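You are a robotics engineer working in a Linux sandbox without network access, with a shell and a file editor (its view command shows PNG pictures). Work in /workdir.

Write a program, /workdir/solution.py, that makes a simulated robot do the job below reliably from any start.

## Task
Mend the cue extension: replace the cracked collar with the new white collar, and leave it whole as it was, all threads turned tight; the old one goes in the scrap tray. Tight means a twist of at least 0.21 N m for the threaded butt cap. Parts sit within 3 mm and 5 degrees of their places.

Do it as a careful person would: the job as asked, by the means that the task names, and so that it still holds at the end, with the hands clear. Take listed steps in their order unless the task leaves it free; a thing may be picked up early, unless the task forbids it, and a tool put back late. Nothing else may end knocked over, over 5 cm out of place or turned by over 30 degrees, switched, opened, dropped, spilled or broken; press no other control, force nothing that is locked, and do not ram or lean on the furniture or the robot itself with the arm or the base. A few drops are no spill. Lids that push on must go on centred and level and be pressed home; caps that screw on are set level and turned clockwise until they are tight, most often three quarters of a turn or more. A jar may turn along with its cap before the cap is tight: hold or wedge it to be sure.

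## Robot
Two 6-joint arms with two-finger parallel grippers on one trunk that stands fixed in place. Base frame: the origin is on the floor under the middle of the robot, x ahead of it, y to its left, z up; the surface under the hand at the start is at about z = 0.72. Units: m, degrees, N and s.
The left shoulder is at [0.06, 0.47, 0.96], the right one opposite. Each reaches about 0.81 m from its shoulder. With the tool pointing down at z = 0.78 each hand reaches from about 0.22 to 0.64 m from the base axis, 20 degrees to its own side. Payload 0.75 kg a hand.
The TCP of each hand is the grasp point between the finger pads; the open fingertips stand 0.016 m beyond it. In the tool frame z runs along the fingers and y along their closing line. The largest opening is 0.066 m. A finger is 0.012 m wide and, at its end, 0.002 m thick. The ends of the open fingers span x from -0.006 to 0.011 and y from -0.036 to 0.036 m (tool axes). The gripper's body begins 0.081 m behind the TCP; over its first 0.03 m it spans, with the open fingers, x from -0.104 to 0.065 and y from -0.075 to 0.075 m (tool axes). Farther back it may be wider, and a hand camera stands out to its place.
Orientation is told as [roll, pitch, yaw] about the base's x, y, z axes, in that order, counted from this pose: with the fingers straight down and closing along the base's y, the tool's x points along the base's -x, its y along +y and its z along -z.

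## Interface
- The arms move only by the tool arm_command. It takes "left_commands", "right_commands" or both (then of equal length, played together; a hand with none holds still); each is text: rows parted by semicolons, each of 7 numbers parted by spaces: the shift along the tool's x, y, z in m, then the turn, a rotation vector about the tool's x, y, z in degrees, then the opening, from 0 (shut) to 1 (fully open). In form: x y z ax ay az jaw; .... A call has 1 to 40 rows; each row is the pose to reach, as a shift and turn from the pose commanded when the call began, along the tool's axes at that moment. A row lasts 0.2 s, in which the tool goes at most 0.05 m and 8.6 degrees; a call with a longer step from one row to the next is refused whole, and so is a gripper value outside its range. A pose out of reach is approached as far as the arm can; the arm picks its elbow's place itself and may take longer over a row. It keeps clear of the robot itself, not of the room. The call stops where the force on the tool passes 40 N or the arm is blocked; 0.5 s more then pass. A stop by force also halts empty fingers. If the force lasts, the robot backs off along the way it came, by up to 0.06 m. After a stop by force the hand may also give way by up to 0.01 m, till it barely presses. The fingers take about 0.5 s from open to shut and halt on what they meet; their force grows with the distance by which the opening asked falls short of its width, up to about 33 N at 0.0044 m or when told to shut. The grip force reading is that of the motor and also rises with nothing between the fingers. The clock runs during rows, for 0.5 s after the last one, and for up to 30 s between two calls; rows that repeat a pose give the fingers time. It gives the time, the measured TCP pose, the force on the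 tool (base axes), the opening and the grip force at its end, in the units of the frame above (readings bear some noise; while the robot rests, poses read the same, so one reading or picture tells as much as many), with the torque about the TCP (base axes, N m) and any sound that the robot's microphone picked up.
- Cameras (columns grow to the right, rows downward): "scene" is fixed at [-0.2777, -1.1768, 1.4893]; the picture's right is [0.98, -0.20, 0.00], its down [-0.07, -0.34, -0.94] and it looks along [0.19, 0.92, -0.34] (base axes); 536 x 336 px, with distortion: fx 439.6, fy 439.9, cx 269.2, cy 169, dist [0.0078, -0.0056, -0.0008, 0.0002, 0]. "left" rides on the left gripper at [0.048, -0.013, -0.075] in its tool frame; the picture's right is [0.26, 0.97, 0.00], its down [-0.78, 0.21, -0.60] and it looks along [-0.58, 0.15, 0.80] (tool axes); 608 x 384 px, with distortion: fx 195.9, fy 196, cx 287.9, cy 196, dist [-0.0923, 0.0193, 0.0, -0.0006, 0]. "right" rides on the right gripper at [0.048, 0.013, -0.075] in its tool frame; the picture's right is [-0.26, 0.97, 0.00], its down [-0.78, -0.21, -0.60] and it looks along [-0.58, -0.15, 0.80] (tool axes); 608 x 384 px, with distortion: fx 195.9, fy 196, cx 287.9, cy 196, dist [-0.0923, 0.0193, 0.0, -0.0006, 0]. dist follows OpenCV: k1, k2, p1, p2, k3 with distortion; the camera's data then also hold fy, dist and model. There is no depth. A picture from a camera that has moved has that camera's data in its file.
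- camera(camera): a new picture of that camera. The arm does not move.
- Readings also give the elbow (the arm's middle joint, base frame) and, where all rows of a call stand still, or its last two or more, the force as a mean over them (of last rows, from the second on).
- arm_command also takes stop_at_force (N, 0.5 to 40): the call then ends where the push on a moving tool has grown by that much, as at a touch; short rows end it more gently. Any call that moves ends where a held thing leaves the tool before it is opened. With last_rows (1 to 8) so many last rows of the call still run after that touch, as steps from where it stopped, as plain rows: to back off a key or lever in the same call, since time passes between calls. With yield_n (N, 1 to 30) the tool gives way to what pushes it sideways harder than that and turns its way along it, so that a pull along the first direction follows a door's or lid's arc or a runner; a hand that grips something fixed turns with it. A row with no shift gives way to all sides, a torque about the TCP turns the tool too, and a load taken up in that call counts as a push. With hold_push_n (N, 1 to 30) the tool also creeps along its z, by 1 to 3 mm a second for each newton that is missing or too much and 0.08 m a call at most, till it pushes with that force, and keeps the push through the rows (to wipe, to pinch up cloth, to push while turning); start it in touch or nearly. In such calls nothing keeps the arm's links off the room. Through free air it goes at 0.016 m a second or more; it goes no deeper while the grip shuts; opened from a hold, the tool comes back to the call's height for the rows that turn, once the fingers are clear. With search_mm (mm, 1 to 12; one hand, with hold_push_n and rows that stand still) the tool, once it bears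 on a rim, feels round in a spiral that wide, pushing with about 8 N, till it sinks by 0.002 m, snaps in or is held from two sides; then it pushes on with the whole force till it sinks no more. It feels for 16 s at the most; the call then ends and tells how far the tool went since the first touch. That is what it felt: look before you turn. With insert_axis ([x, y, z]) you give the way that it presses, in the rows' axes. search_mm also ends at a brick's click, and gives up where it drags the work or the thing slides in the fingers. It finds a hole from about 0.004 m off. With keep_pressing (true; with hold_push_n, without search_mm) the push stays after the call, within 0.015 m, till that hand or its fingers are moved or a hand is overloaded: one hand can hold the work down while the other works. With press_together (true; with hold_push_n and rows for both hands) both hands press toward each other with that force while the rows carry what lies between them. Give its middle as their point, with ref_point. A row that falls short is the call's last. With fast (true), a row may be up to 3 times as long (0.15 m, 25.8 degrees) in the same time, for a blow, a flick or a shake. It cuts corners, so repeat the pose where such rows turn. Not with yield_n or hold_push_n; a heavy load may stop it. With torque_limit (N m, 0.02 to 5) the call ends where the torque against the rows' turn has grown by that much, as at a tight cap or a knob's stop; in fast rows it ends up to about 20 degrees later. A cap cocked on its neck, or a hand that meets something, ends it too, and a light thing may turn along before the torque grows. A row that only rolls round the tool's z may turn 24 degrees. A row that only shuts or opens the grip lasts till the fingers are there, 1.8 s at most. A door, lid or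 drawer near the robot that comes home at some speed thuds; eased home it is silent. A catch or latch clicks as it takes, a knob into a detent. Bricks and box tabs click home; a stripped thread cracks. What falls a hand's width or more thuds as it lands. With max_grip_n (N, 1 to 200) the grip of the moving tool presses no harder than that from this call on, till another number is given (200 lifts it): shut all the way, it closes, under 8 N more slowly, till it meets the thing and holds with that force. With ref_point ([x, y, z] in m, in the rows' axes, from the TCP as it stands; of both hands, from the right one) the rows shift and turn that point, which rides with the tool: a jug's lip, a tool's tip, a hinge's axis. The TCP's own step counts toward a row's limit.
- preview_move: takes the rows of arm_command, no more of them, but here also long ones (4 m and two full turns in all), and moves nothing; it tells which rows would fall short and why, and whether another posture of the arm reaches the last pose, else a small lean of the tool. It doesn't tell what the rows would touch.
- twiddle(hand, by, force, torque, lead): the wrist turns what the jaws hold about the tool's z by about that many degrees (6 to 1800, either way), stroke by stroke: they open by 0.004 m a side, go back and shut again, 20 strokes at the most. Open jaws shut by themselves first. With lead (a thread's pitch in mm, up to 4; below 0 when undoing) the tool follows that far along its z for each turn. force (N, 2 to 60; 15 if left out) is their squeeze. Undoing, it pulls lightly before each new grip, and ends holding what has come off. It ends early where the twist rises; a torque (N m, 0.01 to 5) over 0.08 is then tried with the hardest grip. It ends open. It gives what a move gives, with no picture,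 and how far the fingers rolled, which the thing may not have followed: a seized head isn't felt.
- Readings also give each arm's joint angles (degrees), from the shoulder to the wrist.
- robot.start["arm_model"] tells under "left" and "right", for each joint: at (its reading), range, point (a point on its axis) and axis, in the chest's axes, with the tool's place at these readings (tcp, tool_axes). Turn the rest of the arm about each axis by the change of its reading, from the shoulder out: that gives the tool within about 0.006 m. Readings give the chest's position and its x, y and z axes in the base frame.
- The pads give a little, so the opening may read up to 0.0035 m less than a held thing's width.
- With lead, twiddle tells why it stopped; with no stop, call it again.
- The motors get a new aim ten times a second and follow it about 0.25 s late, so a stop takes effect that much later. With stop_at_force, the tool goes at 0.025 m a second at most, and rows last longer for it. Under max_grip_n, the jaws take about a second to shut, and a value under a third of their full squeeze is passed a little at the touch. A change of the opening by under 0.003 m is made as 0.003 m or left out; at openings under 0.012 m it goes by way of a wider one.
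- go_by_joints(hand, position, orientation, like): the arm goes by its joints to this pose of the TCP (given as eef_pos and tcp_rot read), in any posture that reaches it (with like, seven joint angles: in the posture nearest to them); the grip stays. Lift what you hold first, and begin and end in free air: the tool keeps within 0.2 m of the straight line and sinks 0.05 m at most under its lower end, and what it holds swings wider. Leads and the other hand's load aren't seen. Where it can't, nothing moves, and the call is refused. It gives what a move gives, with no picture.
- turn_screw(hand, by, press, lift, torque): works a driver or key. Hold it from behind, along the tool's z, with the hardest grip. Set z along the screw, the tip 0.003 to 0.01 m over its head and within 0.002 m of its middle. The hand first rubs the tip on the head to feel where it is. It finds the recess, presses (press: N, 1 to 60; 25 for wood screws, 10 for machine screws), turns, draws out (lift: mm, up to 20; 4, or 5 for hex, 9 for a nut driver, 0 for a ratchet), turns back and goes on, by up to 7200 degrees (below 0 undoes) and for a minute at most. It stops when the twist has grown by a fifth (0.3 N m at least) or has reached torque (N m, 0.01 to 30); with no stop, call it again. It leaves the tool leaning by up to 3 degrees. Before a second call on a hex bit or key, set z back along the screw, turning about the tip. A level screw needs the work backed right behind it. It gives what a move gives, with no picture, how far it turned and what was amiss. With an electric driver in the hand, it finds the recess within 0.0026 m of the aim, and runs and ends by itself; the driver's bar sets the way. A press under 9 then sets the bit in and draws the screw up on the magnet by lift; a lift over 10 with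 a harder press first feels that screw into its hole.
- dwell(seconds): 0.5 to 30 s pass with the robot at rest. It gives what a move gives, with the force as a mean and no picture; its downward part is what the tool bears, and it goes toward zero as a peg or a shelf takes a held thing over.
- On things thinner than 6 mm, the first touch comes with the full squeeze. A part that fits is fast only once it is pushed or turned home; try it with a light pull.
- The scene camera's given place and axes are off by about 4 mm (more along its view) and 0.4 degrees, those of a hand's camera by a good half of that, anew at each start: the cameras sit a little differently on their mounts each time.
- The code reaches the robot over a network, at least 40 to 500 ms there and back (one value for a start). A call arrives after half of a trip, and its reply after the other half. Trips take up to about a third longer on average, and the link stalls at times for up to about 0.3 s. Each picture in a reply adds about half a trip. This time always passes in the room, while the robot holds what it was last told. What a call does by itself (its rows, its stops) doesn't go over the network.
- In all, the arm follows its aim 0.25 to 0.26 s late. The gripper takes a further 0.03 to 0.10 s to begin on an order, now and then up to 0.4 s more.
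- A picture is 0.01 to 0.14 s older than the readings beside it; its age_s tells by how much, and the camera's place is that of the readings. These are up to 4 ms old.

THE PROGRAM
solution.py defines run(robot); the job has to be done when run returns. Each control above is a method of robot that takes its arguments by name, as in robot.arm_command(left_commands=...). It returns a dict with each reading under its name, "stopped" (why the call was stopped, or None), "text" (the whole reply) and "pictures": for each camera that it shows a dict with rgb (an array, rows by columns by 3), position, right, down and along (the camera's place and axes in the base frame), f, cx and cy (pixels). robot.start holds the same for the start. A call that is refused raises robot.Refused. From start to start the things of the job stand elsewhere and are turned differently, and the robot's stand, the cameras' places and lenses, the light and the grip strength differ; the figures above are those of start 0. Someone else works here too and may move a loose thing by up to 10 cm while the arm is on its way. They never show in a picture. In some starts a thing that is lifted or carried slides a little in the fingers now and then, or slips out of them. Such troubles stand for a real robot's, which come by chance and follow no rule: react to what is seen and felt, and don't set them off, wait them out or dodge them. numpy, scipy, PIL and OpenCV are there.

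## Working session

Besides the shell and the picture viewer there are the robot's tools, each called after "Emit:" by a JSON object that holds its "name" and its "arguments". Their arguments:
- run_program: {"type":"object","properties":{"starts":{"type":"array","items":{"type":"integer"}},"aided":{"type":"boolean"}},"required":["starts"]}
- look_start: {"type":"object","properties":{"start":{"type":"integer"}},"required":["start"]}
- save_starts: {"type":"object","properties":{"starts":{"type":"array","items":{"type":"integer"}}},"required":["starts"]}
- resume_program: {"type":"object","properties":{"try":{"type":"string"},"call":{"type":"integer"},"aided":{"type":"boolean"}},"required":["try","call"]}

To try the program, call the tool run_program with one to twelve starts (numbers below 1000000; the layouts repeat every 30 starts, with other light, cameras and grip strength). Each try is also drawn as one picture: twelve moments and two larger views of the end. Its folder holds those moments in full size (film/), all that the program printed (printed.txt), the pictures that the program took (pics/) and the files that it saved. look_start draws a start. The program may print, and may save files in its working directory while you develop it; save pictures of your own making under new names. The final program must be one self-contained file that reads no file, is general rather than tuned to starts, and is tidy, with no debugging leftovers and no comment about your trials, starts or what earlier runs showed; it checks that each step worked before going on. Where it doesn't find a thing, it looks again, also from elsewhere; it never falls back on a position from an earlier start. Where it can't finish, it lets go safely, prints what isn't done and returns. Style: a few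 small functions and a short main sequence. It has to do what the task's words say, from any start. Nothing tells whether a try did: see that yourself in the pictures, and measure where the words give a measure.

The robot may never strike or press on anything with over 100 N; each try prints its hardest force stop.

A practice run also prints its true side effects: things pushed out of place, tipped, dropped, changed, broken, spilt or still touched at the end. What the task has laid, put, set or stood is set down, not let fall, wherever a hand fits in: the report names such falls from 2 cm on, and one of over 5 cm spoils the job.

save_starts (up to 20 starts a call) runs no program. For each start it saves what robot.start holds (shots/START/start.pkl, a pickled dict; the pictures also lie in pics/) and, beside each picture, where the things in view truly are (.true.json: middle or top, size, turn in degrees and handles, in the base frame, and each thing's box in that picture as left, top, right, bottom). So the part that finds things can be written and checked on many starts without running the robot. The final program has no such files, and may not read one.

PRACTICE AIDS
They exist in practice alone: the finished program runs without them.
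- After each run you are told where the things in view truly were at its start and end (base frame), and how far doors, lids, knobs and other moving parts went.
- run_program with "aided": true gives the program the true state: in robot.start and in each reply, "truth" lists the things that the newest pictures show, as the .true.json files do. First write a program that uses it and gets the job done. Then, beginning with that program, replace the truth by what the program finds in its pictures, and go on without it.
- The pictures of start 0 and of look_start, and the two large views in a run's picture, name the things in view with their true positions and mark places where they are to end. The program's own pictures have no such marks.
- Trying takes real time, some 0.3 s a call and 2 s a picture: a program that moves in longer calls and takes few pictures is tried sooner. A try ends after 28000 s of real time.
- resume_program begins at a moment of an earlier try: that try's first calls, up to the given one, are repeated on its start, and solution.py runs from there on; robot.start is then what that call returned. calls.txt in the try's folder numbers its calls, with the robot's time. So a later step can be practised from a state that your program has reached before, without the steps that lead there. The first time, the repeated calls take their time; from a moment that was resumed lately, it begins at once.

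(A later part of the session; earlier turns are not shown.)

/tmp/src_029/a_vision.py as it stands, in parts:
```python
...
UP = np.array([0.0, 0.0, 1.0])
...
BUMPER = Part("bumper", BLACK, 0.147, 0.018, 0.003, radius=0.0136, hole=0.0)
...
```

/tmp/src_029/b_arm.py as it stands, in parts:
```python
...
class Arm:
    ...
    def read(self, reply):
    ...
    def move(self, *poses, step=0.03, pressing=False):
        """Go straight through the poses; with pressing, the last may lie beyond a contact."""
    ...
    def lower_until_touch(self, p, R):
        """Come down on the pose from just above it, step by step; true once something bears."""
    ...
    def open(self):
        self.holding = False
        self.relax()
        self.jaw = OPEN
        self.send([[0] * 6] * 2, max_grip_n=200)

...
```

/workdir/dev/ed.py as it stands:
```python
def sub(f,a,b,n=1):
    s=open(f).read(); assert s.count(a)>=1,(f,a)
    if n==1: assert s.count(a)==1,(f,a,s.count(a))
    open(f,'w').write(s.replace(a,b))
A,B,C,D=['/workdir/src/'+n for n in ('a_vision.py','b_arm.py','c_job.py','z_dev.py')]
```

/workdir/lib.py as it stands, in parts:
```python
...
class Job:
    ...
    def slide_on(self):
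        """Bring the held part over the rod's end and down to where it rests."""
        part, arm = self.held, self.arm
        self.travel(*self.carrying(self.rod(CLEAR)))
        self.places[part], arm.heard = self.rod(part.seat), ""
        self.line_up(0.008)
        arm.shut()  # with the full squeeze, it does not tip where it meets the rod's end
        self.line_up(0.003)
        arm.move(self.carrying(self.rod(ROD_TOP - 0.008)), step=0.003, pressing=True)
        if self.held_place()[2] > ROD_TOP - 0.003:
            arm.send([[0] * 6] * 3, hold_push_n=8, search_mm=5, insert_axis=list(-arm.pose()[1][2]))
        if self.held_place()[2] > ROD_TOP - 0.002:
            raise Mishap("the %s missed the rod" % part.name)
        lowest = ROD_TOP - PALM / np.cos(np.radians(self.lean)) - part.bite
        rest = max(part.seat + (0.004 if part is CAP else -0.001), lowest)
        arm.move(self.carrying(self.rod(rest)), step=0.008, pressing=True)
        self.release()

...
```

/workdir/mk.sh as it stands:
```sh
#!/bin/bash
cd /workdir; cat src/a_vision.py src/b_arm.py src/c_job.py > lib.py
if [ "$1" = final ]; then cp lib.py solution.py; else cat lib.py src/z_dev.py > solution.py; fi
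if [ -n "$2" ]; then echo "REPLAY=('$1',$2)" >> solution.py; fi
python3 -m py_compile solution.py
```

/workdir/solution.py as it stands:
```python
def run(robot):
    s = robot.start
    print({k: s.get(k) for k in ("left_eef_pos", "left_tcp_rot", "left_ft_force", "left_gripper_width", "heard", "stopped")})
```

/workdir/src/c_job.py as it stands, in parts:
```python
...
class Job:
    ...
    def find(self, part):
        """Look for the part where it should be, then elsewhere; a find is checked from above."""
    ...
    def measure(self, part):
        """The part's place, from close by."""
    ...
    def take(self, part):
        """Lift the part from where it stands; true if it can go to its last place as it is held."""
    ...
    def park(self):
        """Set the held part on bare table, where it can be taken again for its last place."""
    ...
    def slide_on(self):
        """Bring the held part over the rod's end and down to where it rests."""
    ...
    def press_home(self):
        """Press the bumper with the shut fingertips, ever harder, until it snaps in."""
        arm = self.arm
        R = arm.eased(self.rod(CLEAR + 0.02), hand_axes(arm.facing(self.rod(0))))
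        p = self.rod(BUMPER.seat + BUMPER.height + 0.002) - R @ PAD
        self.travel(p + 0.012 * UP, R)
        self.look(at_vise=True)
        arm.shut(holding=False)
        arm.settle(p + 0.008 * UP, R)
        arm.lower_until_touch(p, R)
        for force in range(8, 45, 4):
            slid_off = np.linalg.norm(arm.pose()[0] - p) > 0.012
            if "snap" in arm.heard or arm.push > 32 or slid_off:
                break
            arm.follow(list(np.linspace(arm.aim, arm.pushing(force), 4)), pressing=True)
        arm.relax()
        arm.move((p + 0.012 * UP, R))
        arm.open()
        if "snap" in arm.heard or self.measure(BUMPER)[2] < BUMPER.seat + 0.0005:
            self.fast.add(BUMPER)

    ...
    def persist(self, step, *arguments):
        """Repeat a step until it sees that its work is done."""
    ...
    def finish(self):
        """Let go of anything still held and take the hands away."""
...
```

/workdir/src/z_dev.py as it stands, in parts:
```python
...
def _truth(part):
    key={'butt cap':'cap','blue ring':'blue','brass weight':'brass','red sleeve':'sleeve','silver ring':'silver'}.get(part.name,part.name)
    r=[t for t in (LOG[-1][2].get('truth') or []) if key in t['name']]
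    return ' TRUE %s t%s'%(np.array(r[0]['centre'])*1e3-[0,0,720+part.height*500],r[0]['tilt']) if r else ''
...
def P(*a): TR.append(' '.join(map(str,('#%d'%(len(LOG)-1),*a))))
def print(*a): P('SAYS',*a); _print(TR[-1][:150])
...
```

```bash
cd /workdir; python3 - <<'E'
import sys; sys.path.insert(0,'dev')
from ed import *
sub(C,'''        arm.lower_until_touch(p, R)
        for force in range(8, 45, 4):
''','''        arm.move((p - 0.007 * UP, R), step=0.003, pressing=True)
        for force in range(8, 45, 4):
''')
sub(C,'''        if "snap" in arm.heard or self.measure(BUMPER)[2] < BUMPER.seat + 0.0005:
''','''        if "snap" in arm.heard:
''')
E
grep -n "heard" src/*.py
cat > /tmp/exp3.py <<'E'


# ======== experiment ========
def run(robot):
    job = Job(robot)
    job.persist(job.survey)
    for k in range(8):
        try:
            job.find(BUMPER)
            job.take(BUMPER)
            if k % 4 == 0:
                job.park()
            else:
                job.slide_on()
        except job.mishaps as m:
            P('MISHAP', m)
        job.persist(job.put_on, BUMPER)
        P('RESULT', _truth(BUMPER))
    job.finish()
E
cat src/a_vision.py src/b_arm.py src/c_job.py /tmp/exp3.py src/z_dev.py > solution.py; python3 -m py_compile solution.py
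cat > dev/press.py <<'E'
import glob,re,sys,numpy as np
num=lambda s:np.array([float(x) for x in re.findall(r'-?\d+\.?\d*',s)])
for f in sorted(glob.glob('runs/%s_*/trace.txt'%sys.argv[1])):
    L=open(f).read().split('\n'); o=[]
    for i,l in enumerate(L):
        if 'press_home' in l:
            B=[];j=i+1;snap=False
            while j<len(L) and 'PUT_ON' not in L[j]:
                if ' bear ' in L[j]: B.append(num(L[j].split('bear')[1]))
                snap|='snap' in L[j]; j+=1
            B=np.array(B); o.append('z%.0f n%d d%.1f F%.0f%s'%(B[0,2],len(B)-1,np.linalg.norm(B[-1,:2]-B[0,:2]),B[:,5].max(),'' if snap else ' NOSNAP'))
        if 'cocked True' in l: o.append('COCKED'+l[-4:])
        if 'RESULT' in l: o.append('>'+l.split()[-2]+' |')
        if 'MISHAP' in l or 'SAYS' in l: o.append(l[:70])
    print(f[5:-10],' '.join(o))
E
```

```text
src/b_arm.py:41:        self.jaw, self.holding, self.ready, self.heard = 1.0, False, False, ""
src/b_arm.py:120:        self.heard += str(reply.get("heard", ""))
src/c_job.py:458:        self.places[part], arm.heard = self.rod(part.seat), ""
src/c_job.py:484:            if "snap" in arm.heard or arm.push > 32 or slid_off:
src/c_job.py:490:        if "snap" in arm.heard:
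src/z_dev.py:20:            if out.get('heard'): P('  HEARD',out['heard'])
```

Emit:
{"name": "run_program", "arguments": {"starts": [8063,5145,6263,8129,5526], "aided": true}}

```text
start 8063: the program ran to its end; ended at 436 s after 409 calls; force stops 0; side effects: none; picture: runs/038_start8063/film.png
truly, at the start (base frame, m): white collar middle [0.49, 0.212, 0.729], turned 5.0 degrees; silver trim ring middle [0.515, 0.11, 0.788], turned -90.0 degrees; red wooden sleeve middle [0.515, 0.11, 0.807], turned -90.0 degrees; brass balance weight middle [0.515, 0.11, 0.828], turned -90.0 degrees; blue inlay ring middle [0.515, 0.11, 0.84], turned -90.0 degrees; threaded butt cap middle [0.515, 0.11, 0.855], turned -90.0 degrees; push-on bumper middle [0.515, 0.11, 0.876], turned -90.0 degrees; cracked collar middle [0.515, 0.11, 0.774], turned -90.0 degrees; scrap tray top [0.555, -0.05, 0.724], turned -90.0 degrees; orange scrap tray middle [0.555, -0.05, 0.732], turned -90.0 degrees; red tape gun middle [0.464, 0.515, 0.749], turned 0.0 degrees
truly, at the end (base frame, m): white collar middle [0.49, 0.212, 0.729], turned 5.0 degrees; silver trim ring middle [0.515, 0.11, 0.788], turned -90.0 degrees; red wooden sleeve middle [0.515, 0.11, 0.807], turned -90.0 degrees; brass balance weight middle [0.515, 0.11, 0.828], turned -90.0 degrees; blue inlay ring middle [0.515, 0.11, 0.84], turned -90.0 degrees; threaded butt cap middle [0.515, 0.11, 0.855], turned -90.0 degrees; push-on bumper middle [0.515, 0.11, 0.876], turned -88.0 degrees; cracked collar middle [0.515, 0.11, 0.774], turned -90.0 degrees; scrap tray top [0.555, -0.05, 0.724], turned -90.0 degrees; red tape gun middle [0.464, 0.515, 0.749], turned 0.0 degrees

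start 5145: the program ran to its end; ended at 631 s after 430 calls; force stops 0; side effects: none; picture: runs/038_start5145/film.png
truly, at the start (base frame, m): white collar middle [0.323, 0.131, 0.729], turned -164.0 degrees; silver trim ring middle [0.415, -0.04, 0.788], turned -90.0 degrees; red wooden sleeve middle [0.415, -0.04, 0.807], turned -90.0 degrees; brass balance weight middle [0.415, -0.04, 0.828], turned -90.0 degrees; blue inlay ring middle [0.415, -0.04, 0.84], turned -90.0 degrees; threaded butt cap middle [0.415, -0.04, 0.855], turned -90.0 degrees; cracked collar middle [0.415, -0.04, 0.774], turned -90.0 degrees; scrap tray top [0.455, -0.2, 0.724], turned -90.0 degrees; orange scrap tray middle [0.455, -0.2, 0.732], turned -90.0 degrees; red tape gun middle [0.364, 0.365, 0.749], turned 0.0 degrees
truly, at the end (base frame, m): white collar middle [0.323, 0.131, 0.729], turned -164.0 degrees; silver trim ring middle [0.415, -0.04, 0.788], turned -90.0 degrees; red wooden sleeve middle [0.415, -0.04, 0.807], turned -90.0 degrees; brass balance weight middle [0.415, -0.04, 0.828], turned -90.0 degrees; blue inlay ring middle [0.415, -0.04, 0.84], turned -90.0 degrees; threaded butt cap middle [0.415, -0.04, 0.855], turned -90.0 degrees; push-on bumper middle [0.415, -0.04, 0.876], turned -82.0 degrees; cracked collar middle [0.415, -0.04, 0.774], turned -90.0 degrees; scrap tray top [0.455, -0.2, 0.724], turned -90.0 degrees; red tape gun middle [0.364, 0.365, 0.749], turned 0.0 degrees; orange scrap tray middle [0.455, -0.2, 0.732], turned -90.0 degrees; brown carton back wall middle [0.405, 0.59, 0.731], turned to 178.0 degrees (shut 90.0, open 0.0)
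truly, parts that move: brown carton right bottom flap turns from 90 (shut) to 0 (open) degrees: -0 at the start, -0 to -0 on the way, -0 at the end; brown carton back bottom flap turns from 90 (shut) to 0 (open) degrees: 0 at the start, 0 to 0 on the way, 0 at the end; brown carton right wall turns from 90 (shut) to 0 (open) degrees: 2 at the start, 2 to 2 on the way, 2 at the end; brown carton back wall turns from 90 (shut) to 0 (open) degrees: 178 at the start, 178 to 178 on the way, 178 at the end
#48 SAYS Trying again: the bumper is not where it was

start 6263: the program ran to its end; ended at 480 s after 416 calls; force stops 1, the hardest at 40 N; side effects: none; picture: runs/038_start6263/film.png
truly, at the start (base frame, m): white collar middle [0.49, 0.212, 0.729], turned 5.0 degrees; red wooden sleeve middle [0.515, 0.11, 0.807], turned -90.0 degrees; threaded butt cap middle [0.515, 0.11, 0.855], turned -90.0 degrees; cracked collar middle [0.515, 0.11, 0.774], turned -90.0 degrees; scrap tray top [0.555, -0.05, 0.724], turned -90.0 degrees; orange scrap tray middle [0.555, -0.05, 0.732], turned -90.0 degrees; red tape gun middle [0.464, 0.515, 0.749], turned 0.0 degrees
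truly, at the end (base frame, m): white collar middle [0.49, 0.212, 0.729], turned 5.0 degrees; silver trim ring middle [0.515, 0.11, 0.788], turned -90.0 degrees; red wooden sleeve middle [0.515, 0.11, 0.807], turned -90.0 degrees; brass balance weight middle [0.515, 0.11, 0.828], turned -90.0 degrees; blue inlay ring middle [0.515, 0.11, 0.84], turned -90.0 degrees; threaded butt cap middle [0.515, 0.11, 0.855], turned -90.0 degrees; push-on bumper middle [0.515, 0.11, 0.876], turned -81.0 degrees; cracked collar middle [0.515, 0.11, 0.774], turned -90.0 degrees; scrap tray top [0.555, -0.05, 0.724], turned -90.0 degrees; red tape gun middle [0.464, 0.515, 0.749], turned 0.0 degrees
truly, parts that move: brown carton right top flap turns from 90 (shut) to 0 (open) degrees: -0 at the start, -0 to -0 on the way, -0 at the end
#127 SAYS Trying again: stopped in row 5 (left hand): the force on the tool passed its limit at 40 N (the readings are from after the stop); the comma

start 8129: the program ran to its end; ended at 458 s after 390 calls; force stops 0; side effects: none; picture: runs/038_start8129/film.png
truly, at the start (base frame, m): white collar middle [0.52, -0.217, 0.729], turned 74.0 degrees; silver trim ring middle [0.477, -0.18, 0.788], turned -135.0 degrees; red wooden sleeve middle [0.477, -0.18, 0.807], turned -135.0 degrees; brass balance weight middle [0.477, -0.18, 0.828], turned -135.0 degrees; blue inlay ring middle [0.477, -0.18, 0.84], turned -135.0 degrees; threaded butt cap middle [0.477, -0.18, 0.855], turned -135.0 degrees; push-on bumper middle [0.477, -0.18, 0.876], turned -135.0 degrees; cracked collar middle [0.477, -0.18, 0.774], turned -135.0 degrees; scrap tray top [0.416, -0.098, 0.724], turned -144.0 degrees; orange scrap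 tray middle [0.416, -0.098, 0.732], turned -144.0 degrees
truly, at the end (base frame, m): white collar middle [0.52, -0.217, 0.729], turned 74.0 degrees; silver trim ring middle [0.477, -0.18, 0.788], turned -135.0 degrees; red wooden sleeve middle [0.477, -0.18, 0.807], turned -135.0 degrees; brass balance weight middle [0.477, -0.18, 0.828], turned -135.0 degrees; blue inlay ring middle [0.477, -0.18, 0.84], turned -135.0 degrees; threaded butt cap middle [0.477, -0.18, 0.855], turned -135.0 degrees; push-on bumper middle [0.477, -0.18, 0.876], turned -144.0 degrees; cracked collar middle [0.477, -0.18, 0.774], turned -135.0 degrees; scrap tray top [0.416, -0.098, 0.724], turned -144.0 degrees; orange scrap tray middle [0.416, -0.098, 0.732], turned -144.0 degrees

start 5526: the program ran to its end; ended at 513 s after 391 calls; force stops 0; side effects: none; picture: runs/038_start5526/film.png
truly, at the start (base frame, m): white collar middle [0.384, 0.153, 0.729], turned 163.0 degrees; silver trim ring middle [0.415, 0.06, 0.788], turned -90.0 degrees; red wooden sleeve middle [0.415, 0.06, 0.807], turned -90.0 degrees; brass balance weight middle [0.415, 0.06, 0.828], turned -90.0 degrees; blue inlay ring middle [0.415, 0.06, 0.84], turned -90.0 degrees; threaded butt cap middle [0.415, 0.06, 0.855], turned -90.0 degrees; push-on bumper middle [0.415, 0.06, 0.876], turned -90.0 degrees; cracked collar middle [0.415, 0.06, 0.774], turned -90.0 degrees; scrap tray top [0.455, -0.1, 0.724], turned -90.0 degrees; orange scrap tray middle [0.455, -0.1, 0.732], turned -90.0 degrees
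truly, at the end (base frame, m): white collar middle [0.384, 0.153, 0.729], turned 163.0 degrees; silver trim ring middle [0.415, 0.06, 0.788], turned -90.0 degrees; red wooden sleeve middle [0.415, 0.06, 0.807], turned -90.0 degrees; brass balance weight middle [0.415, 0.06, 0.828], turned -90.0 degrees; blue inlay ring middle [0.415, 0.06, 0.84], turned -90.0 degrees; threaded butt cap middle [0.415, 0.06, 0.855], turned -90.0 degrees; push-on bumper middle [0.415, 0.06, 0.876], turned -95.0 degrees; cracked collar middle [0.415, 0.06, 0.774], turned -90.0 degrees; scrap tray top [0.455, -0.1, 0.724], turned -90.0 degrees; red tape gun middle [0.364, 0.465, 0.749], turned 0.0 degrees; orange scrap tray middle [0.455, -0.1, 0.732], turned -90.0 degrees
```

```bash
cd /workdir; python3 dev/press.py 038
```

```text
038_start5145 #48 SAYS Trying again: the bumper is not where it was z183 n4 d1.4 F24 >147.] | z183 n4 d0.8 F22 >147.] | z183 n3 d0.8 F20 >147.] | z182 n4 d0.7 F28 >147.] | z183 n4 d0.7 F19 >147.] | z183 n3 d1.1 F23 >147.] | z183 n4 d0.9 F17 >147.] | z182 n3 d0.9 F24 >147.] |
038_start5526 z180 n3 d1.3 F17 >147.] | z181 n2 d0.7 F13 >147.] | z180 n3 d1.1 F16 >147.] | z181 n2 d0.9 F17 >147.] | z180 n2 d0.8 F15 >147.] | z181 n3 d0.8 F15 >147.] | z181 n2 d0.9 F18 >147.] | z181 n2 d0.5 F12 >147.] |
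038_start6263 z182 n2 d1.5 F17 >147.] | z182 n5 d3.1 F19 NOSNAP #127 SAYS Trying again: stopped in row 5 (left hand): the force on the z181 n3 d2.2 F22 >147.] | z181 n0 d0.0 F7 NOSNAP >147.] | z182 n3 d0.4 F18 >147.] | z182 n2 d1.5 F14 >147.] | z182 n1 d0.9 F15 >147.] | z182 n3 d0.6 F17 >147.] | z180 n0 d0.0 F12 NOSNAP >147.] |
038_start8063 z182 n3 d3.3 F18 >147.] | z182 n3 d2.0 F23 >147.] | z182 n4 d2.2 F18 >147.] | z182 n4 d1.1 F19 >147.] | z182 n3 d1.8 F17 >147.] | z182 n2 d2.6 F14 >147.] | z182 n3 d2.3 F20 >147.] | z182 n3 d2.6 F19 >147.] |
038_start8129 z184 n3 d1.4 F19 >147.] | z184 n3 d1.0 F17 >147.] | z184 n3 d0.4 F14 >147.] | z184 n3 d1.0 F19 >147.] | z184 n3 d1.1 F19 >147.] | z184 n3 d1.1 F18 >147.] | z183 n4 d1.1 F25 >147.] | z183 n4 d1.0 F21 >147.] |
```

```bash
cd /workdir; awk -F'[# ]' '$2>=108 && $2<=146' runs/038_start6263/trace.txt | cut -c1-150; awk -F'[# ]' '$2>=108 && $2<=146' runs/038_start6263/trace.txt >/dev/null; grep -n "HEARD" runs/038_start6263/trace.txt | tr '\n' ' '
```

```text
#108   press z 167.0 [0.4  0.65 1.85] F 1.7
#110 PUT_ON bumper
#113  spot [513.41 129.09 148.41] 0.99 0.93  TRUE [515. 110. 149.] t0
#114  cocked False  TRUE [515. 110. 149.] t0
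#114 press_home left lean 10.0
#117   shut 0.0
#120   settle x3 [-0.01 -0.73 -1.49]
#121   bear [513.73 126.61 181.52] [6.7, -6.9, 13.4]
#121   press z 181.5 [-1.72 -0.53  5.31] F 13.4
#122   bear [512.   126.78 180.87] [14.2, -10.8, 7.4]
#123   bear [510.82 126.77 180.14] [0.2, -0.6, 14.5]
#124   bear [510.71 127.04 180.13] [13.1, -9.8, 12.9]
#125   bear [510.72 127.06 180.23] [-6.8, 6.5, 19.4]
#126   bear [510.76 127.35 180.32] [0.0, 1.5, 15.9]
#127   STOP stopped in row 5 (left hand): the force on the tool passed its limit at 40 N (the readings are from after the  []
#127 SAYS Trying again: stopped in row 5 (left hand): the force on the tool passed its limit at 40 N (the readings are from after the stop); the comma
#128 PUT_ON bumper
#131  spot [513.15 128.85 148.1 ] 0.99 0.97  TRUE [515. 110. 149.] t0
#132  cocked False  TRUE [515. 110. 149.] t0
#132 press_home left lean 10.0
#135   shut 0.0
#139   settle x4 [0.94 1.24 0.71]
#140   bear [516.81 127.81 181.13] [9.1, -7.7, 12.5]
#140   press z 181.1 [1.37 0.67 4.91] F 12.5
#141   bear [516.52 128.1  180.94] [-5.7, 4.8, 11.2]
#142   bear [515.34 129.3  180.25] [13.2, -9.7, 11.5]
#143   HEARD snap
#143   bear [515.37 129.51 179.94] [1.5, 0.6, 21.6]
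#146 PUT_ON bumper
16:#30   HEARD pop 48:#81   HEARD snap 59:#94   HEARD pop 94:#143   HEARD snap 105:#157   HEARD pop 115:#166   HEARD snap 134:#198   HEARD pop 155:#225   HEARD snap 166:#241   HEARD pop 199:#288   HEARD snap 210:#303   HEARD pop 228:#328   HEARD snap 239:#341   HEARD pop 260:#372   HEARD snap 271:#386   HEARD pop 281:#398   HEARD snap 
```

```bash
cd /workdir; python3 - <<'E'
import sys; sys.path.insert(0,'dev')
from ed import *
sub(C,"# with the full squeeze, it does not tip where it meets the rod's end","# the full squeeze resists tipping where the part meets the rod's end")
E
./mk.sh final; awk 'length>100' solution.py | wc -l; md5sum solution.py; cp solution.py /tmp/final_039.py; grep -n "def press_home" -A20 solution.py
```

```text
0
66ce22684ff71a9107e8078d542c7a08  solution.py
1105:    def press_home(self):
1106-        """Press the bumper with the shut fingertips, ever harder, until it snaps in."""
1107-        arm = self.arm
1108-        R = arm.eased(self.rod(CLEAR + 0.02), hand_axes(arm.facing(self.rod(0))))
1109-        p = self.rod(BUMPER.seat + BUMPER.height + 0.002) - R @ PAD
1110-        self.travel(p + 0.012 * UP, R)
1111-        self.look(at_vise=True)
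1112-        arm.shut(holding=False)
1113-        arm.settle(p + 0.008 * UP, R)
1114-        arm.move((p - 0.007 * UP, R), step=0.003, pressing=True)
1115-        for force in range(8, 45, 4):
1116-            slid_off = np.linalg.norm(arm.pose()[0] - p) > 0.012
1117-            if "snap" in arm.heard or arm.push > 32 or slid_off:
1118-                break
1119-            arm.follow(list(np.linspace(arm.aim, arm.pushing(force), 4)), pressing=True)
1120-        arm.relax()
1121-        arm.move((p + 0.012 * UP, R))
1122-        arm.open()
1123-        if "snap" in arm.heard:
1124-            self.fast.add(BUMPER)
1125-
```

Emit:
{"name": "run_program", "arguments": {"starts": [9023,9031,9060,9104,9149,9158,9198,9225,9267,9272,9312,9355]}}

```text
start 9023: the program ran to its end; ended at 896 s after 591 calls; force stops 0; side effects: none; picture: runs/039_start9023/film.png
truly, at the start (base frame, m): white collar middle [0.49, 0.213, 0.729], turned 5.0 degrees; silver trim ring middle [0.515, 0.11, 0.788], turned -90.0 degrees; red wooden sleeve middle [0.515, 0.11, 0.807], turned -90.0 degrees; brass balance weight middle [0.515, 0.11, 0.828], turned -90.0 degrees; blue inlay ring middle [0.515, 0.11, 0.84], turned -90.0 degrees; threaded butt cap middle [0.515, 0.11, 0.855], turned -90.0 degrees; push-on bumper middle [0.515, 0.11, 0.876], turned -90.0 degrees; cracked collar middle [0.515, 0.11, 0.774], turned -90.0 degrees; scrap tray top [0.555, -0.05, 0.724], turned -90.0 degrees; orange scrap tray middle [0.555, -0.05, 0.732], turned -90.0 degrees
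truly, at the end (base frame, m): white collar middle [0.515, 0.11, 0.774], turned 10.0 degrees; silver trim ring middle [0.515, 0.11, 0.788], turned -107.0 degrees; red wooden sleeve middle [0.515, 0.11, 0.807], turned -77.0 degrees; brass balance weight middle [0.515, 0.11, 0.828], turned -88.0 degrees; blue inlay ring middle [0.515, 0.11, 0.84], turned -97.0 degrees; threaded butt cap middle [0.515, 0.11, 0.855], turned -117.0 degrees; push-on bumper middle [0.515, 0.11, 0.876], turned -89.0 degrees; cracked collar middle [0.564, -0.043, 0.733], turned -139.0 degrees; scrap tray top [0.557, -0.048, 0.724], turned -90.0 degrees; red tape gun middle [0.464, 0.515, 0.749], turned 0.0 degrees
truly, parts that move: brown carton right top flap turns from 90 (shut) to 0 (open) degrees: -0 at the start, -0 to -0 on the way, -0 at the end; brown carton right wall turns from 90 (shut) to 0 (open) degrees: 2 at the start, 2 to 2 on the way, 2 at the end; brown carton back wall turns from 90 (shut) to 0 (open) degrees: 178 at the start, 178 to 178 on the way, 178 at the end; brown carton back bottom flap turns from 90 (shut) to 0 (open) degrees: 0 at the start, 0 to 0 on the way, 0 at the end; brown carton back top flap turns from 90 (shut) to 0 (open) degrees: 0 at the start, 0 to 0 on the way, 0 at the end
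The cue extension is mended.

start 9031: the program ran to its end; ended at 848 s after 525 calls; force stops 0; side effects: none; picture: runs/039_start9031/film.png
truly, at the start (base frame, m): white collar middle [0.312, -0.135, 0.729], turned 48.0 degrees; silver trim ring middle [0.415, -0.04, 0.788], turned -90.0 degrees; red wooden sleeve middle [0.415, -0.04, 0.807], turned -90.0 degrees; brass balance weight middle [0.415, -0.04, 0.828], turned -90.0 degrees; blue inlay ring middle [0.415, -0.04, 0.84], turned -90.0 degrees; threaded butt cap middle [0.415, -0.04, 0.855], turned -90.0 degrees; push-on bumper middle [0.415, -0.04, 0.876], turned -90.0 degrees; cracked collar middle [0.415, -0.04, 0.774], turned -90.0 degrees; scrap tray top [0.334, 0.114, 0.724], turned -108.0 degrees; orange scrap tray middle [0.334, 0.114, 0.732], turned -108.0 degrees; red tape gun middle [0.364, 0.365, 0.749], turned 0.0 degrees
truly, at the end (base frame, m): white collar middle [0.415, -0.04, 0.774], turned 44.0 degrees; silver trim ring middle [0.415, -0.04, 0.788], turned -94.0 degrees; red wooden sleeve middle [0.415, -0.04, 0.807], turned -92.0 degrees; brass balance weight middle [0.415, -0.04, 0.828], turned -93.0 degrees; blue inlay ring middle [0.415, -0.04, 0.84], turned -107.0 degrees; threaded butt cap middle [0.415, -0.04, 0.855], turned -124.0 degrees; push-on bumper middle [0.415, -0.04, 0.876], turned -91.0 degrees; cracked collar middle [0.335, 0.12, 0.733], turned -77.0 degrees; scrap tray top [0.334, 0.114, 0.724], turned -108.0 degrees; red tape gun middle [0.364, 0.365, 0.749], turned 0.0 degrees; orange scrap tray middle [0.334, 0.114, 0.732], turned -108.0 degrees; brown carton back bottom flap middle [0.316, 0.59, 0.731], turned to 0.0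 degrees (shut 90.0, open 0.0); brown carton back wall middle [0.405, 0.59, 0.731], turned to 178.0 degrees (shut 90.0, open 0.0)
truly, parts that move: brown carton right bottom flap turns from 90 (shut) to 0 (open) degrees: -0 at the start, -0 to -0 on the way, -0 at the end; brown carton back bottom flap turns from 90 (shut) to 0 (open) degrees: 0 at the start, 0 to 0 on the way, 0 at the end; brown carton right wall turns from 90 (shut) to 0 (open) degrees: 2 at the start, 2 to 2 on the way, 2 at the end; brown carton back wall turns from 90 (shut) to 0 (open) degrees: 178 at the start, 178 to 178 on the way, 178 at the end
The cue extension is mended.

start 9060: the program ran to its end; ended at 807 s after 569 calls; force stops 0; side effects: none; picture: runs/039_start9060/film.png
truly, at the start (base frame, m): white collar middle [0.306, 0.049, 0.729], turned 108.0 degrees; silver trim ring middle [0.415, -0.04, 0.788], turned -90.0 degrees; red wooden sleeve middle [0.415, -0.04, 0.807], turned -90.0 degrees; brass balance weight middle [0.415, -0.04, 0.828], turned -90.0 degrees; blue inlay ring middle [0.415, -0.04, 0.84], turned -90.0 degrees; threaded butt cap middle [0.415, -0.04, 0.855], turned -90.0 degrees; push-on bumper middle [0.415, -0.04, 0.876], turned -90.0 degrees; cracked collar middle [0.415, -0.04, 0.774], turned -90.0 degrees; scrap tray top [0.455, -0.2, 0.724], turned -90.0 degrees; orange scrap tray middle [0.455, -0.2, 0.732], turned -90.0 degrees
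truly, at the end (base frame, m): white collar middle [0.415, -0.04, 0.774], turned 85.0 degrees; silver trim ring middle [0.415, -0.04, 0.788], turned -94.0 degrees; red wooden sleeve middle [0.415, -0.04, 0.807], turned -22.0 degrees; blue inlay ring middle [0.415, -0.04, 0.84], turned -92.0 degrees; threaded butt cap middle [0.415, -0.04, 0.855], turned -145.0 degrees; push-on bumper middle [0.415, -0.04, 0.876], turned -91.0 degrees; cracked collar middle [0.465, -0.197, 0.733], turned -108.0 degrees; scrap tray top [0.455, -0.2, 0.724], turned -90.0 degrees; red tape gun middle [0.364, 0.365, 0.749], turned 0.0 degrees; orange scrap tray middle [0.455, -0.2, 0.732], turned -90.0 degrees; brown carton back bottom flap middle [0.316, 0.59, 0.731], turned to 0.0 degrees (shut 90.0, open 0.0); brown carton back wall middle [0.405, 0.59, 0.731], turned to 178.0 degrees (shut 90.0, open 0.0)
truly, parts that move: brown carton right bottom flap turns from 90 (shut) to 0 (open) degrees: -0 at the start, -0 to -0 on the way, -0 at the end; brown carton back bottom flap turns from 90 (shut) to 0 (open) degrees: 0 at the start, 0 to 0 on the way, 0 at the end; brown carton right wall turns from 90 (shut) to 0 (open) degrees: 2 at the start, 2 to 2 on the way, 2 at the end; brown carton back wall turns from 90 (shut) to 0 (open) degrees: 178 at the start, 178 to 178 on the way, 178 at the end
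Trying again: the red sleeve is not where it was
The cue extension is mended.

start 9104: the program ran to its end; ended at 832 s after 575 calls; force stops 0; side effects: none; picture: runs/039_start9104/film.png
truly, at the start (base frame, m): white collar middle [0.395, 0.138, 0.729], turned 110.0 degrees; red wooden sleeve middle [0.465, 0.06, 0.807], turned -90.0 degrees; brass balance weight middle [0.465, 0.06, 0.828], turned -90.0 degrees; blue inlay ring middle [0.465, 0.06, 0.84], turned -90.0 degrees; threaded butt cap middle [0.465, 0.06, 0.855], turned -90.0 degrees; push-on bumper middle [0.465, 0.06, 0.876], turned -90.0 degrees; cracked collar middle [0.465, 0.06, 0.774], turned -90.0 degrees; scrap tray top [0.505, -0.1, 0.724], turned -90.0 degrees; orange scrap tray middle [0.505, -0.1, 0.732], turned -90.0 degrees; cue extension leaflet middle [0.704, 0.156, 0.853], turned -100.0 degrees; red tape gun middle [0.414, 0.465, 0.749], turned 0.0 degrees
truly, at the end (base frame, m): white collar middle [0.465, 0.06, 0.774], turned 138.0 degrees; silver trim ring middle [0.465, 0.06, 0.788], turned -83.0 degrees; red wooden sleeve middle [0.465, 0.06, 0.807], turned -83.0 degrees; brass balance weight middle [0.465, 0.06, 0.828], turned -87.0 degrees; blue inlay ring middle [0.465, 0.06, 0.84], turned -88.0 degrees; threaded butt cap middle [0.465, 0.06, 0.855], turned -123.0 degrees; push-on bumper middle [0.465, 0.06, 0.876], turned -89.0 degrees; cracked collar middle [0.509, -0.096, 0.733], turned -115.0 degrees; scrap tray top [0.505, -0.1, 0.724], turned -90.0 degrees; red tape gun middle [0.414, 0.465, 0.749], turned 0.0 degrees
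truly, parts that move: brown carton right top flap turns from 90 (shut) to 0 (open) degrees: -0 at the start, -0 to -0 on the way, -0 at the end; brown carton back wall turns from 90 (shut) to 0 (open) degrees: 178 at the start, 178 to 178 on the way, 178 at the end; brown carton back top flap turns from 90 (shut) to 0 (open) degrees: 0 at the start, 0 to 0 on the way, 0 at the end
The cue extension is mended.

start 9149: the program ran to its end; ended at 905 s after 556 calls; force stops 0; side effects: none; picture: runs/039_start9149/film.png
truly, at the start (base frame, m): white collar middle [0.52, -0.217, 0.729], turned 74.0 degrees; silver trim ring middle [0.477, -0.18, 0.788], turned -135.0 degrees; red wooden sleeve middle [0.477, -0.18, 0.807], turned -135.0 degrees; brass balance weight middle [0.477, -0.18, 0.828], turned -135.0 degrees; blue inlay ring middle [0.477, -0.18, 0.84], turned -135.0 degrees; threaded butt cap middle [0.477, -0.18, 0.855], turned -135.0 degrees; push-on bumper middle [0.477, -0.18, 0.876], turned -135.0 degrees; cracked collar middle [0.477, -0.18, 0.774], turned -135.0 degrees; scrap tray top [0.416, -0.098, 0.724], turned -144.0 degrees; orange scrap tray middle [0.416, -0.098, 0.732], turned -144.0 degrees
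truly, at the end (base frame, m): white collar middle [0.478, -0.18, 0.774], turned -34.0 degrees; silver trim ring middle [0.477, -0.18, 0.788], turned -72.0 degrees; red wooden sleeve middle [0.477, -0.181, 0.807], turned -134.0 degrees; brass balance weight middle [0.477, -0.18, 0.828], turned -108.0 degrees; blue inlay ring middle [0.477, -0.18, 0.84], turned -135.0 degrees; threaded butt cap middle [0.477, -0.18, 0.855], turned -83.0 degrees; push-on bumper middle [0.477, -0.18, 0.876], turned -137.0 degrees; cracked collar middle [0.423, -0.094, 0.733], turned -126.0 degrees; scrap tray top [0.416, -0.098, 0.724], turned -144.0 degrees; orange scrap tray middle [0.416, -0.098, 0.732], turned -144.0 degrees
Trying again: the brass weight is not where it was
Trying again: the vise is not in view
The cue extension is mended.

start 9158: the program ran to its end; ended at 912 s after 623 calls; force stops 0; side effects: none; picture: runs/039_start9158/film.png
truly, at the start (base frame, m): white collar middle [0.237, 0.15, 0.729], turned 142.0 degrees; silver trim ring middle [0.415, 0.06, 0.788], turned -90.0 degrees; red wooden sleeve middle [0.415, 0.06, 0.807], turned -90.0 degrees; brass balance weight middle [0.415, 0.06, 0.828], turned -90.0 degrees; blue inlay ring middle [0.415, 0.06, 0.84], turned -90.0 degrees; threaded butt cap middle [0.415, 0.06, 0.855], turned -90.0 degrees; push-on bumper middle [0.415, 0.06, 0.876], turned -90.0 degrees; cracked collar middle [0.415, 0.06, 0.774], turned -90.0 degrees; scrap tray top [0.455, -0.1, 0.724], turned -90.0 degrees; orange scrap tray middle [0.455, -0.1, 0.732], turned -90.0 degrees; red tape gun middle [0.364, 0.465, 0.749], turned 0.0 degrees; cue extension leaflet middle [0.667, 0.024, 0.853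], turned -97.0 degrees
truly, at the end (base frame, m): red wooden sleeve middle [0.415, 0.06, 0.807], turned -85.0 degrees; threaded butt cap middle [0.415, 0.06, 0.855], turned -128.0 degrees; push-on bumper middle [0.415, 0.06, 0.876], turned -91.0 degrees; cracked collar middle [0.461, -0.095, 0.733], turned -114.0 degrees; scrap tray top [0.455, -0.1, 0.724], turned -90.0 degrees; red tape gun middle [0.364, 0.465, 0.749], turned 0.0 degrees; orange scrap tray middle [0.455, -0.1, 0.732], turned -90.0 degrees
truly, parts that move: brown carton right top flap turns from 90 (shut) to 0 (open) degrees: -0 at the start, -0 to -0 on the way, -0 at the end; brown carton back wall turns from 90 (shut) to 0 (open) degrees: 178 at the start, 178 to 178 on the way, 178 at the end; brown carton back top flap turns from 90 (shut) to 0 (open) degrees: 0 at the start, 0 to 0 on the way, 0 at the end; brown carton right bottom flap turns from 90 (shut) to 0 (open) degrees: -0 at the start, -0 to -0 on the way, -0 at the end
Trying again: the part is no longer in the fingers
The cue extension is mended.

start 9198: the program ran to its end; ended at 780 s after 555 calls; force stops 0; side effects: none; picture: runs/039_start9198/film.png
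truly, at the start (base frame, m): white collar middle [0.329, 0.15, 0.729], turned -63.0 degrees; silver trim ring middle [0.415, 0.06, 0.788], turned -90.0 degrees; red wooden sleeve middle [0.415, 0.06, 0.807], turned -90.0 degrees; brass balance weight middle [0.415, 0.06, 0.828], turned -90.0 degrees; blue inlay ring middle [0.415, 0.06, 0.84], turned -90.0 degrees; threaded butt cap middle [0.415, 0.06, 0.855], turned -90.0 degrees; push-on bumper middle [0.415, 0.06, 0.876], turned -90.0 degrees; cracked collar middle [0.415, 0.06, 0.774], turned -90.0 degrees; scrap tray top [0.455, -0.1, 0.724], turned -90.0 degrees; cue extension leaflet middle [0.675, 0.075, 0.853], turned -105.0 degrees; red tape gun middle [0.364, 0.465, 0.749], turned 0.0 degrees; orange scrap tray middle [0.455, -0.1, 0.732], turned -90.0 degrees
truly, at the end (base frame, m): threaded butt cap middle [0.415, 0.06, 0.855], turned -143.0 degrees; push-on bumper middle [0.415, 0.06, 0.876], turned -93.0 degrees; cracked collar middle [0.459, -0.097, 0.733], turned -156.0 degrees; scrap tray top [0.455, -0.1, 0.724], turned -90.0 degrees; red tape gun middle [0.364, 0.465, 0.749], turned 0.0 degrees; orange scrap tray middle [0.455, -0.1, 0.732], turned -90.0 degrees
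truly, parts that move: brown carton right top flap turns from 90 (shut) to 0 (open) degrees: -0 at the start, -0 to -0 on the way, -0 at the end; brown carton back wall turns from 90 (shut) to 0 (open) degrees: 178 at the start, 178 to 178 on the way, 178 at the end; brown carton back top flap turns from 90 (shut) to 0 (open) degrees: 0 at the start, 0 to 0 on the way, 0 at the end; brown carton back bottom flap turns from 90 (shut) to 0 (open) degrees: 0 at the start, 0 to 0 on the way, 0 at the end
The cue extension is mended.

start 9225: the program ran to its end; ended at 779 s after 549 calls; force stops 0; side effects: none; picture: runs/039_start9225/film.png
truly, at the start (base frame, m): white collar middle [0.323, 0.131, 0.729], turned -164.0 degrees; silver trim ring middle [0.415, -0.04, 0.788], turned -90.0 degrees; red wooden sleeve middle [0.415, -0.04, 0.807], turned -90.0 degrees; brass balance weight middle [0.415, -0.04, 0.828], turned -90.0 degrees; blue inlay ring middle [0.415, -0.04, 0.84], turned -90.0 degrees; threaded butt cap middle [0.415, -0.04, 0.855], turned -90.0 degrees; push-on bumper middle [0.415, -0.04, 0.876], turned -90.0 degrees; cracked collar middle [0.415, -0.04, 0.774], turned -90.0 degrees; scrap tray top [0.455, -0.2, 0.724], turned -90.0 degrees; orange scrap tray middle [0.455, -0.2, 0.732], turned -90.0 degrees; red tape gun middle [0.364, 0.365, 0.749], turned 0.0 degrees
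truly, at the end (base frame, m): white collar middle [0.415, -0.04, 0.774], turned 175.0 degrees; red wooden sleeve middle [0.415, -0.04, 0.807], turned -93.0 degrees; brass balance weight middle [0.415, -0.04, 0.828], turned -92.0 degrees; push-on bumper middle [0.415, -0.04, 0.876], turned -91.0 degrees; cracked collar middle [0.461, -0.196, 0.733], turned -108.0 degrees; scrap tray top [0.455, -0.2, 0.724], turned -90.0 degrees; red tape gun middle [0.364, 0.365, 0.749], turned 0.0 degrees; orange scrap tray middle [0.455, -0.2, 0.732], turned -90.0 degrees
truly, parts that move: brown carton right bottom flap turns from 90 (shut) to 0 (open) degrees: -0 at the start, -0 to -0 on the way, -0 at the end; brown carton back bottom flap turns from 90 (shut) to 0 (open) degrees: 0 at the start, 0 to 0 on the way, 0 at the end; brown carton right wall turns from 90 (shut) to 0 (open) degrees: 2 at the start, 2 to 2 on the way, 2 at the end; brown carton back wall turns from 90 (shut) to 0 (open) degrees: 178 at the start, 178 to 178 on the way, 178 at the end
The cue extension is mended.

start 9267: the program ran to its end; ended at 750 s after 508 calls; force stops 0; side effects: none; picture: runs/039_start9267/film.png
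truly, at the start (base frame, m): white collar middle [0.403, 0.209, 0.729], turned 30.0 degrees; silver trim ring middle [0.465, 0.16, 0.788], turned -90.0 degrees; red wooden sleeve middle [0.465, 0.16, 0.807], turned -90.0 degrees; brass balance weight middle [0.465, 0.16, 0.828], turned -90.0 degrees; blue inlay ring middle [0.465, 0.16, 0.84], turned -90.0 degrees; threaded butt cap middle [0.465, 0.16, 0.855], turned -90.0 degrees; push-on bumper middle [0.465, 0.16, 0.876], turned -90.0 degrees; cracked collar middle [0.465, 0.16, 0.774], turned -90.0 degrees; scrap tray top [0.505, 0.0, 0.724], turned -90.0 degrees; orange scrap tray middle [0.505, 0.0, 0.732], turned -90.0 degrees
truly, at the end (base frame, m): white collar middle [0.465, 0.16, 0.774], turned -5.0 degrees; red wooden sleeve middle [0.465, 0.16, 0.807], turned -77.0 degrees; threaded butt cap middle [0.465, 0.16, 0.855], turned -110.0 degrees; push-on bumper middle [0.465, 0.16, 0.876], turned -88.0 degrees; cracked collar middle [0.511, -0.008, 0.733], turned -84.0 degrees; scrap tray top [0.505, 0.0, 0.724], turned -90.0 degrees; red tape gun middle [0.414, 0.565, 0.749], turned 0.0 degrees
truly, parts that move: brown carton right top flap turns from 90 (shut) to 0 (open) degrees: -0 at the start, -0 to -0 on the way, -0 at the end; brown carton back wall turns from 90 (shut) to 0 (open) degrees: 178 at the start, 178 to 178 on the way, 178 at the end; brown carton back top flap turns from 90 (shut) to 0 (open) degrees: 0 at the start, 0 to 0 on the way, 0 at the end
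The cue extension is mended.

start 9272: the program ran to its end; ended at 856 s after 560 calls; force stops 0; side effects: none; picture: runs/039_start9272/film.png
truly, at the start (base frame, m): white collar middle [0.293, 0.145, 0.729], turned -57.0 degrees; silver trim ring middle [0.415, 0.06, 0.788], turned -90.0 degrees; red wooden sleeve middle [0.415, 0.06, 0.807], turned -90.0 degrees; brass balance weight middle [0.415, 0.06, 0.828], turned -90.0 degrees; blue inlay ring middle [0.415, 0.06, 0.84], turned -90.0 degrees; threaded butt cap middle [0.415, 0.06, 0.855], turned -90.0 degrees; push-on bumper middle [0.415, 0.06, 0.876], turned -90.0 degrees; cracked collar middle [0.415, 0.06, 0.774], turned -90.0 degrees; scrap tray top [0.455, -0.1, 0.724], turned -90.0 degrees; orange scrap tray middle [0.455, -0.1, 0.732], turned -90.0 degrees
truly, at the end (base frame, m): blue inlay ring middle [0.415, 0.06, 0.84], turned -87.0 degrees; threaded butt cap middle [0.415, 0.06, 0.855], turned -137.0 degrees; push-on bumper middle [0.415, 0.06, 0.876], turned -89.0 degrees; cracked collar middle [0.459, -0.095, 0.733], turned -140.0 degrees; scrap tray top [0.455, -0.1, 0.724], turned -90.0 degrees; red tape gun middle [0.364, 0.465, 0.749], turned 0.0 degrees
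truly, parts that move: brown carton right top flap turns from 90 (shut) to 0 (open) degrees: -0 at the start, -0 to -0 on the way, -0 at the end; brown carton right bottom flap turns from 90 (shut) to 0 (open) degrees: -0 at the start, -0 to -0 on the way, -0 at the end
The cue extension is mended.

start 9312: the program ran to its end; ended at 752 s after 519 calls; force stops 0; side effects: none; picture: runs/039_start9312/film.png
truly, at the start (base frame, m): white collar middle [0.327, 0.14, 0.729], turned -173.0 degrees; silver trim ring middle [0.465, 0.11, 0.788], turned -90.0 degrees; red wooden sleeve middle [0.465, 0.11, 0.807], turned -90.0 degrees; brass balance weight middle [0.465, 0.11, 0.828], turned -90.0 degrees; blue inlay ring middle [0.465, 0.11, 0.84], turned -90.0 degrees; threaded butt cap middle [0.465, 0.11, 0.855], turned -90.0 degrees; push-on bumper middle [0.465, 0.11, 0.876], turned -90.0 degrees; cracked collar middle [0.465, 0.11, 0.774], turned -90.0 degrees; scrap tray top [0.505, -0.05, 0.724], turned -90.0 degrees; orange scrap tray middle [0.505, -0.05, 0.732], turned -90.0 degrees
truly, at the end (base frame, m): white collar middle [0.465, 0.11, 0.774], turned -165.0 degrees; red wooden sleeve middle [0.465, 0.11, 0.807], turned -79.0 degrees; brass balance weight middle [0.465, 0.11, 0.828], turned -86.0 degrees; blue inlay ring middle [0.465, 0.11, 0.84], turned -90.0 degrees; threaded butt cap middle [0.465, 0.11, 0.855], turned -121.0 degrees; push-on bumper middle [0.465, 0.11, 0.876], turned -88.0 degrees; cracked collar middle [0.508, -0.056, 0.733], turned -87.0 degrees; scrap tray top [0.505, -0.05, 0.724], turned -90.0 degrees; red tape gun middle [0.414, 0.515, 0.749], turned 0.0 degrees
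truly, parts that move: brown carton right top flap turns from 90 (shut) to 0 (open) degrees: -0 at the start, -0 to -0 on the way, -0 at the end
Trying again: the red sleeve is not where it was
The cue extension is mended.

start 9355: the program ran to its end; ended at 853 s after 602 calls; force stops 0; side effects: none; picture: runs/039_start9355/film.png
truly, at the start (base frame, m): white collar middle [0.347, 0.179, 0.729], turned -142.0 degrees; silver trim ring middle [0.415, 0.06, 0.788], turned -90.0 degrees; red wooden sleeve middle [0.415, 0.06, 0.807], turned -90.0 degrees; brass balance weight middle [0.415, 0.06, 0.828], turned -90.0 degrees; blue inlay ring middle [0.415, 0.06, 0.84], turned -90.0 degrees; threaded butt cap middle [0.415, 0.06, 0.855], turned -90.0 degrees; push-on bumper middle [0.415, 0.06, 0.876], turned -90.0 degrees; cracked collar middle [0.415, 0.06, 0.774], turned -90.0 degrees; scrap tray top [0.455, -0.1, 0.724], turned -90.0 degrees; orange scrap tray middle [0.455, -0.1, 0.732], turned -90.0 degrees
truly, at the end (base frame, m): white collar middle [0.415, 0.06, 0.774], turned -154.0 degrees; silver trim ring middle [0.415, 0.06, 0.788], turned -118.0 degrees; red wooden sleeve middle [0.415, 0.06, 0.807], turned -86.0 degrees; brass balance weight middle [0.415, 0.06, 0.828], turned -86.0 degrees; blue inlay ring middle [0.415, 0.06, 0.84], turned -88.0 degrees; threaded butt cap middle [0.415, 0.06, 0.855], turned -135.0 degrees; push-on bumper middle [0.415, 0.06, 0.876], turned 48.0 degrees; cracked collar middle [0.459, -0.097, 0.733], turned -168.0 degrees; scrap tray top [0.455, -0.1, 0.724], turned -90.0 degrees; red tape gun middle [0.364, 0.465, 0.749], turned 0.0 degrees; orange scrap tray middle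 [0.455, -0.1, 0.732], turned -90.0 degrees
truly, parts that move: brown carton right top flap turns from 90 (shut) to 0 (open) degrees: -0 at the start, -0 to -0 on the way, -0 at the end; brown carton right wall turns from 90 (shut) to 0 (open) degrees: 2 at the start, 2 to 2 on the way, 2 at the end; brown carton back wall turns from 90 (shut) to 0 (open) degrees: 178 at the start, 178 to 178 on the way, 178 at the end; brown carton back top flap turns from 90 (shut) to 0 (open) degrees: 0 at the start, 0 to 0 on the way, 0 at the end; brown carton back bottom flap turns from 90 (shut) to 0 (open) degrees: 0 at the start, 0 to 0 on the way, 0 at the end
The cue extension is mended.
```

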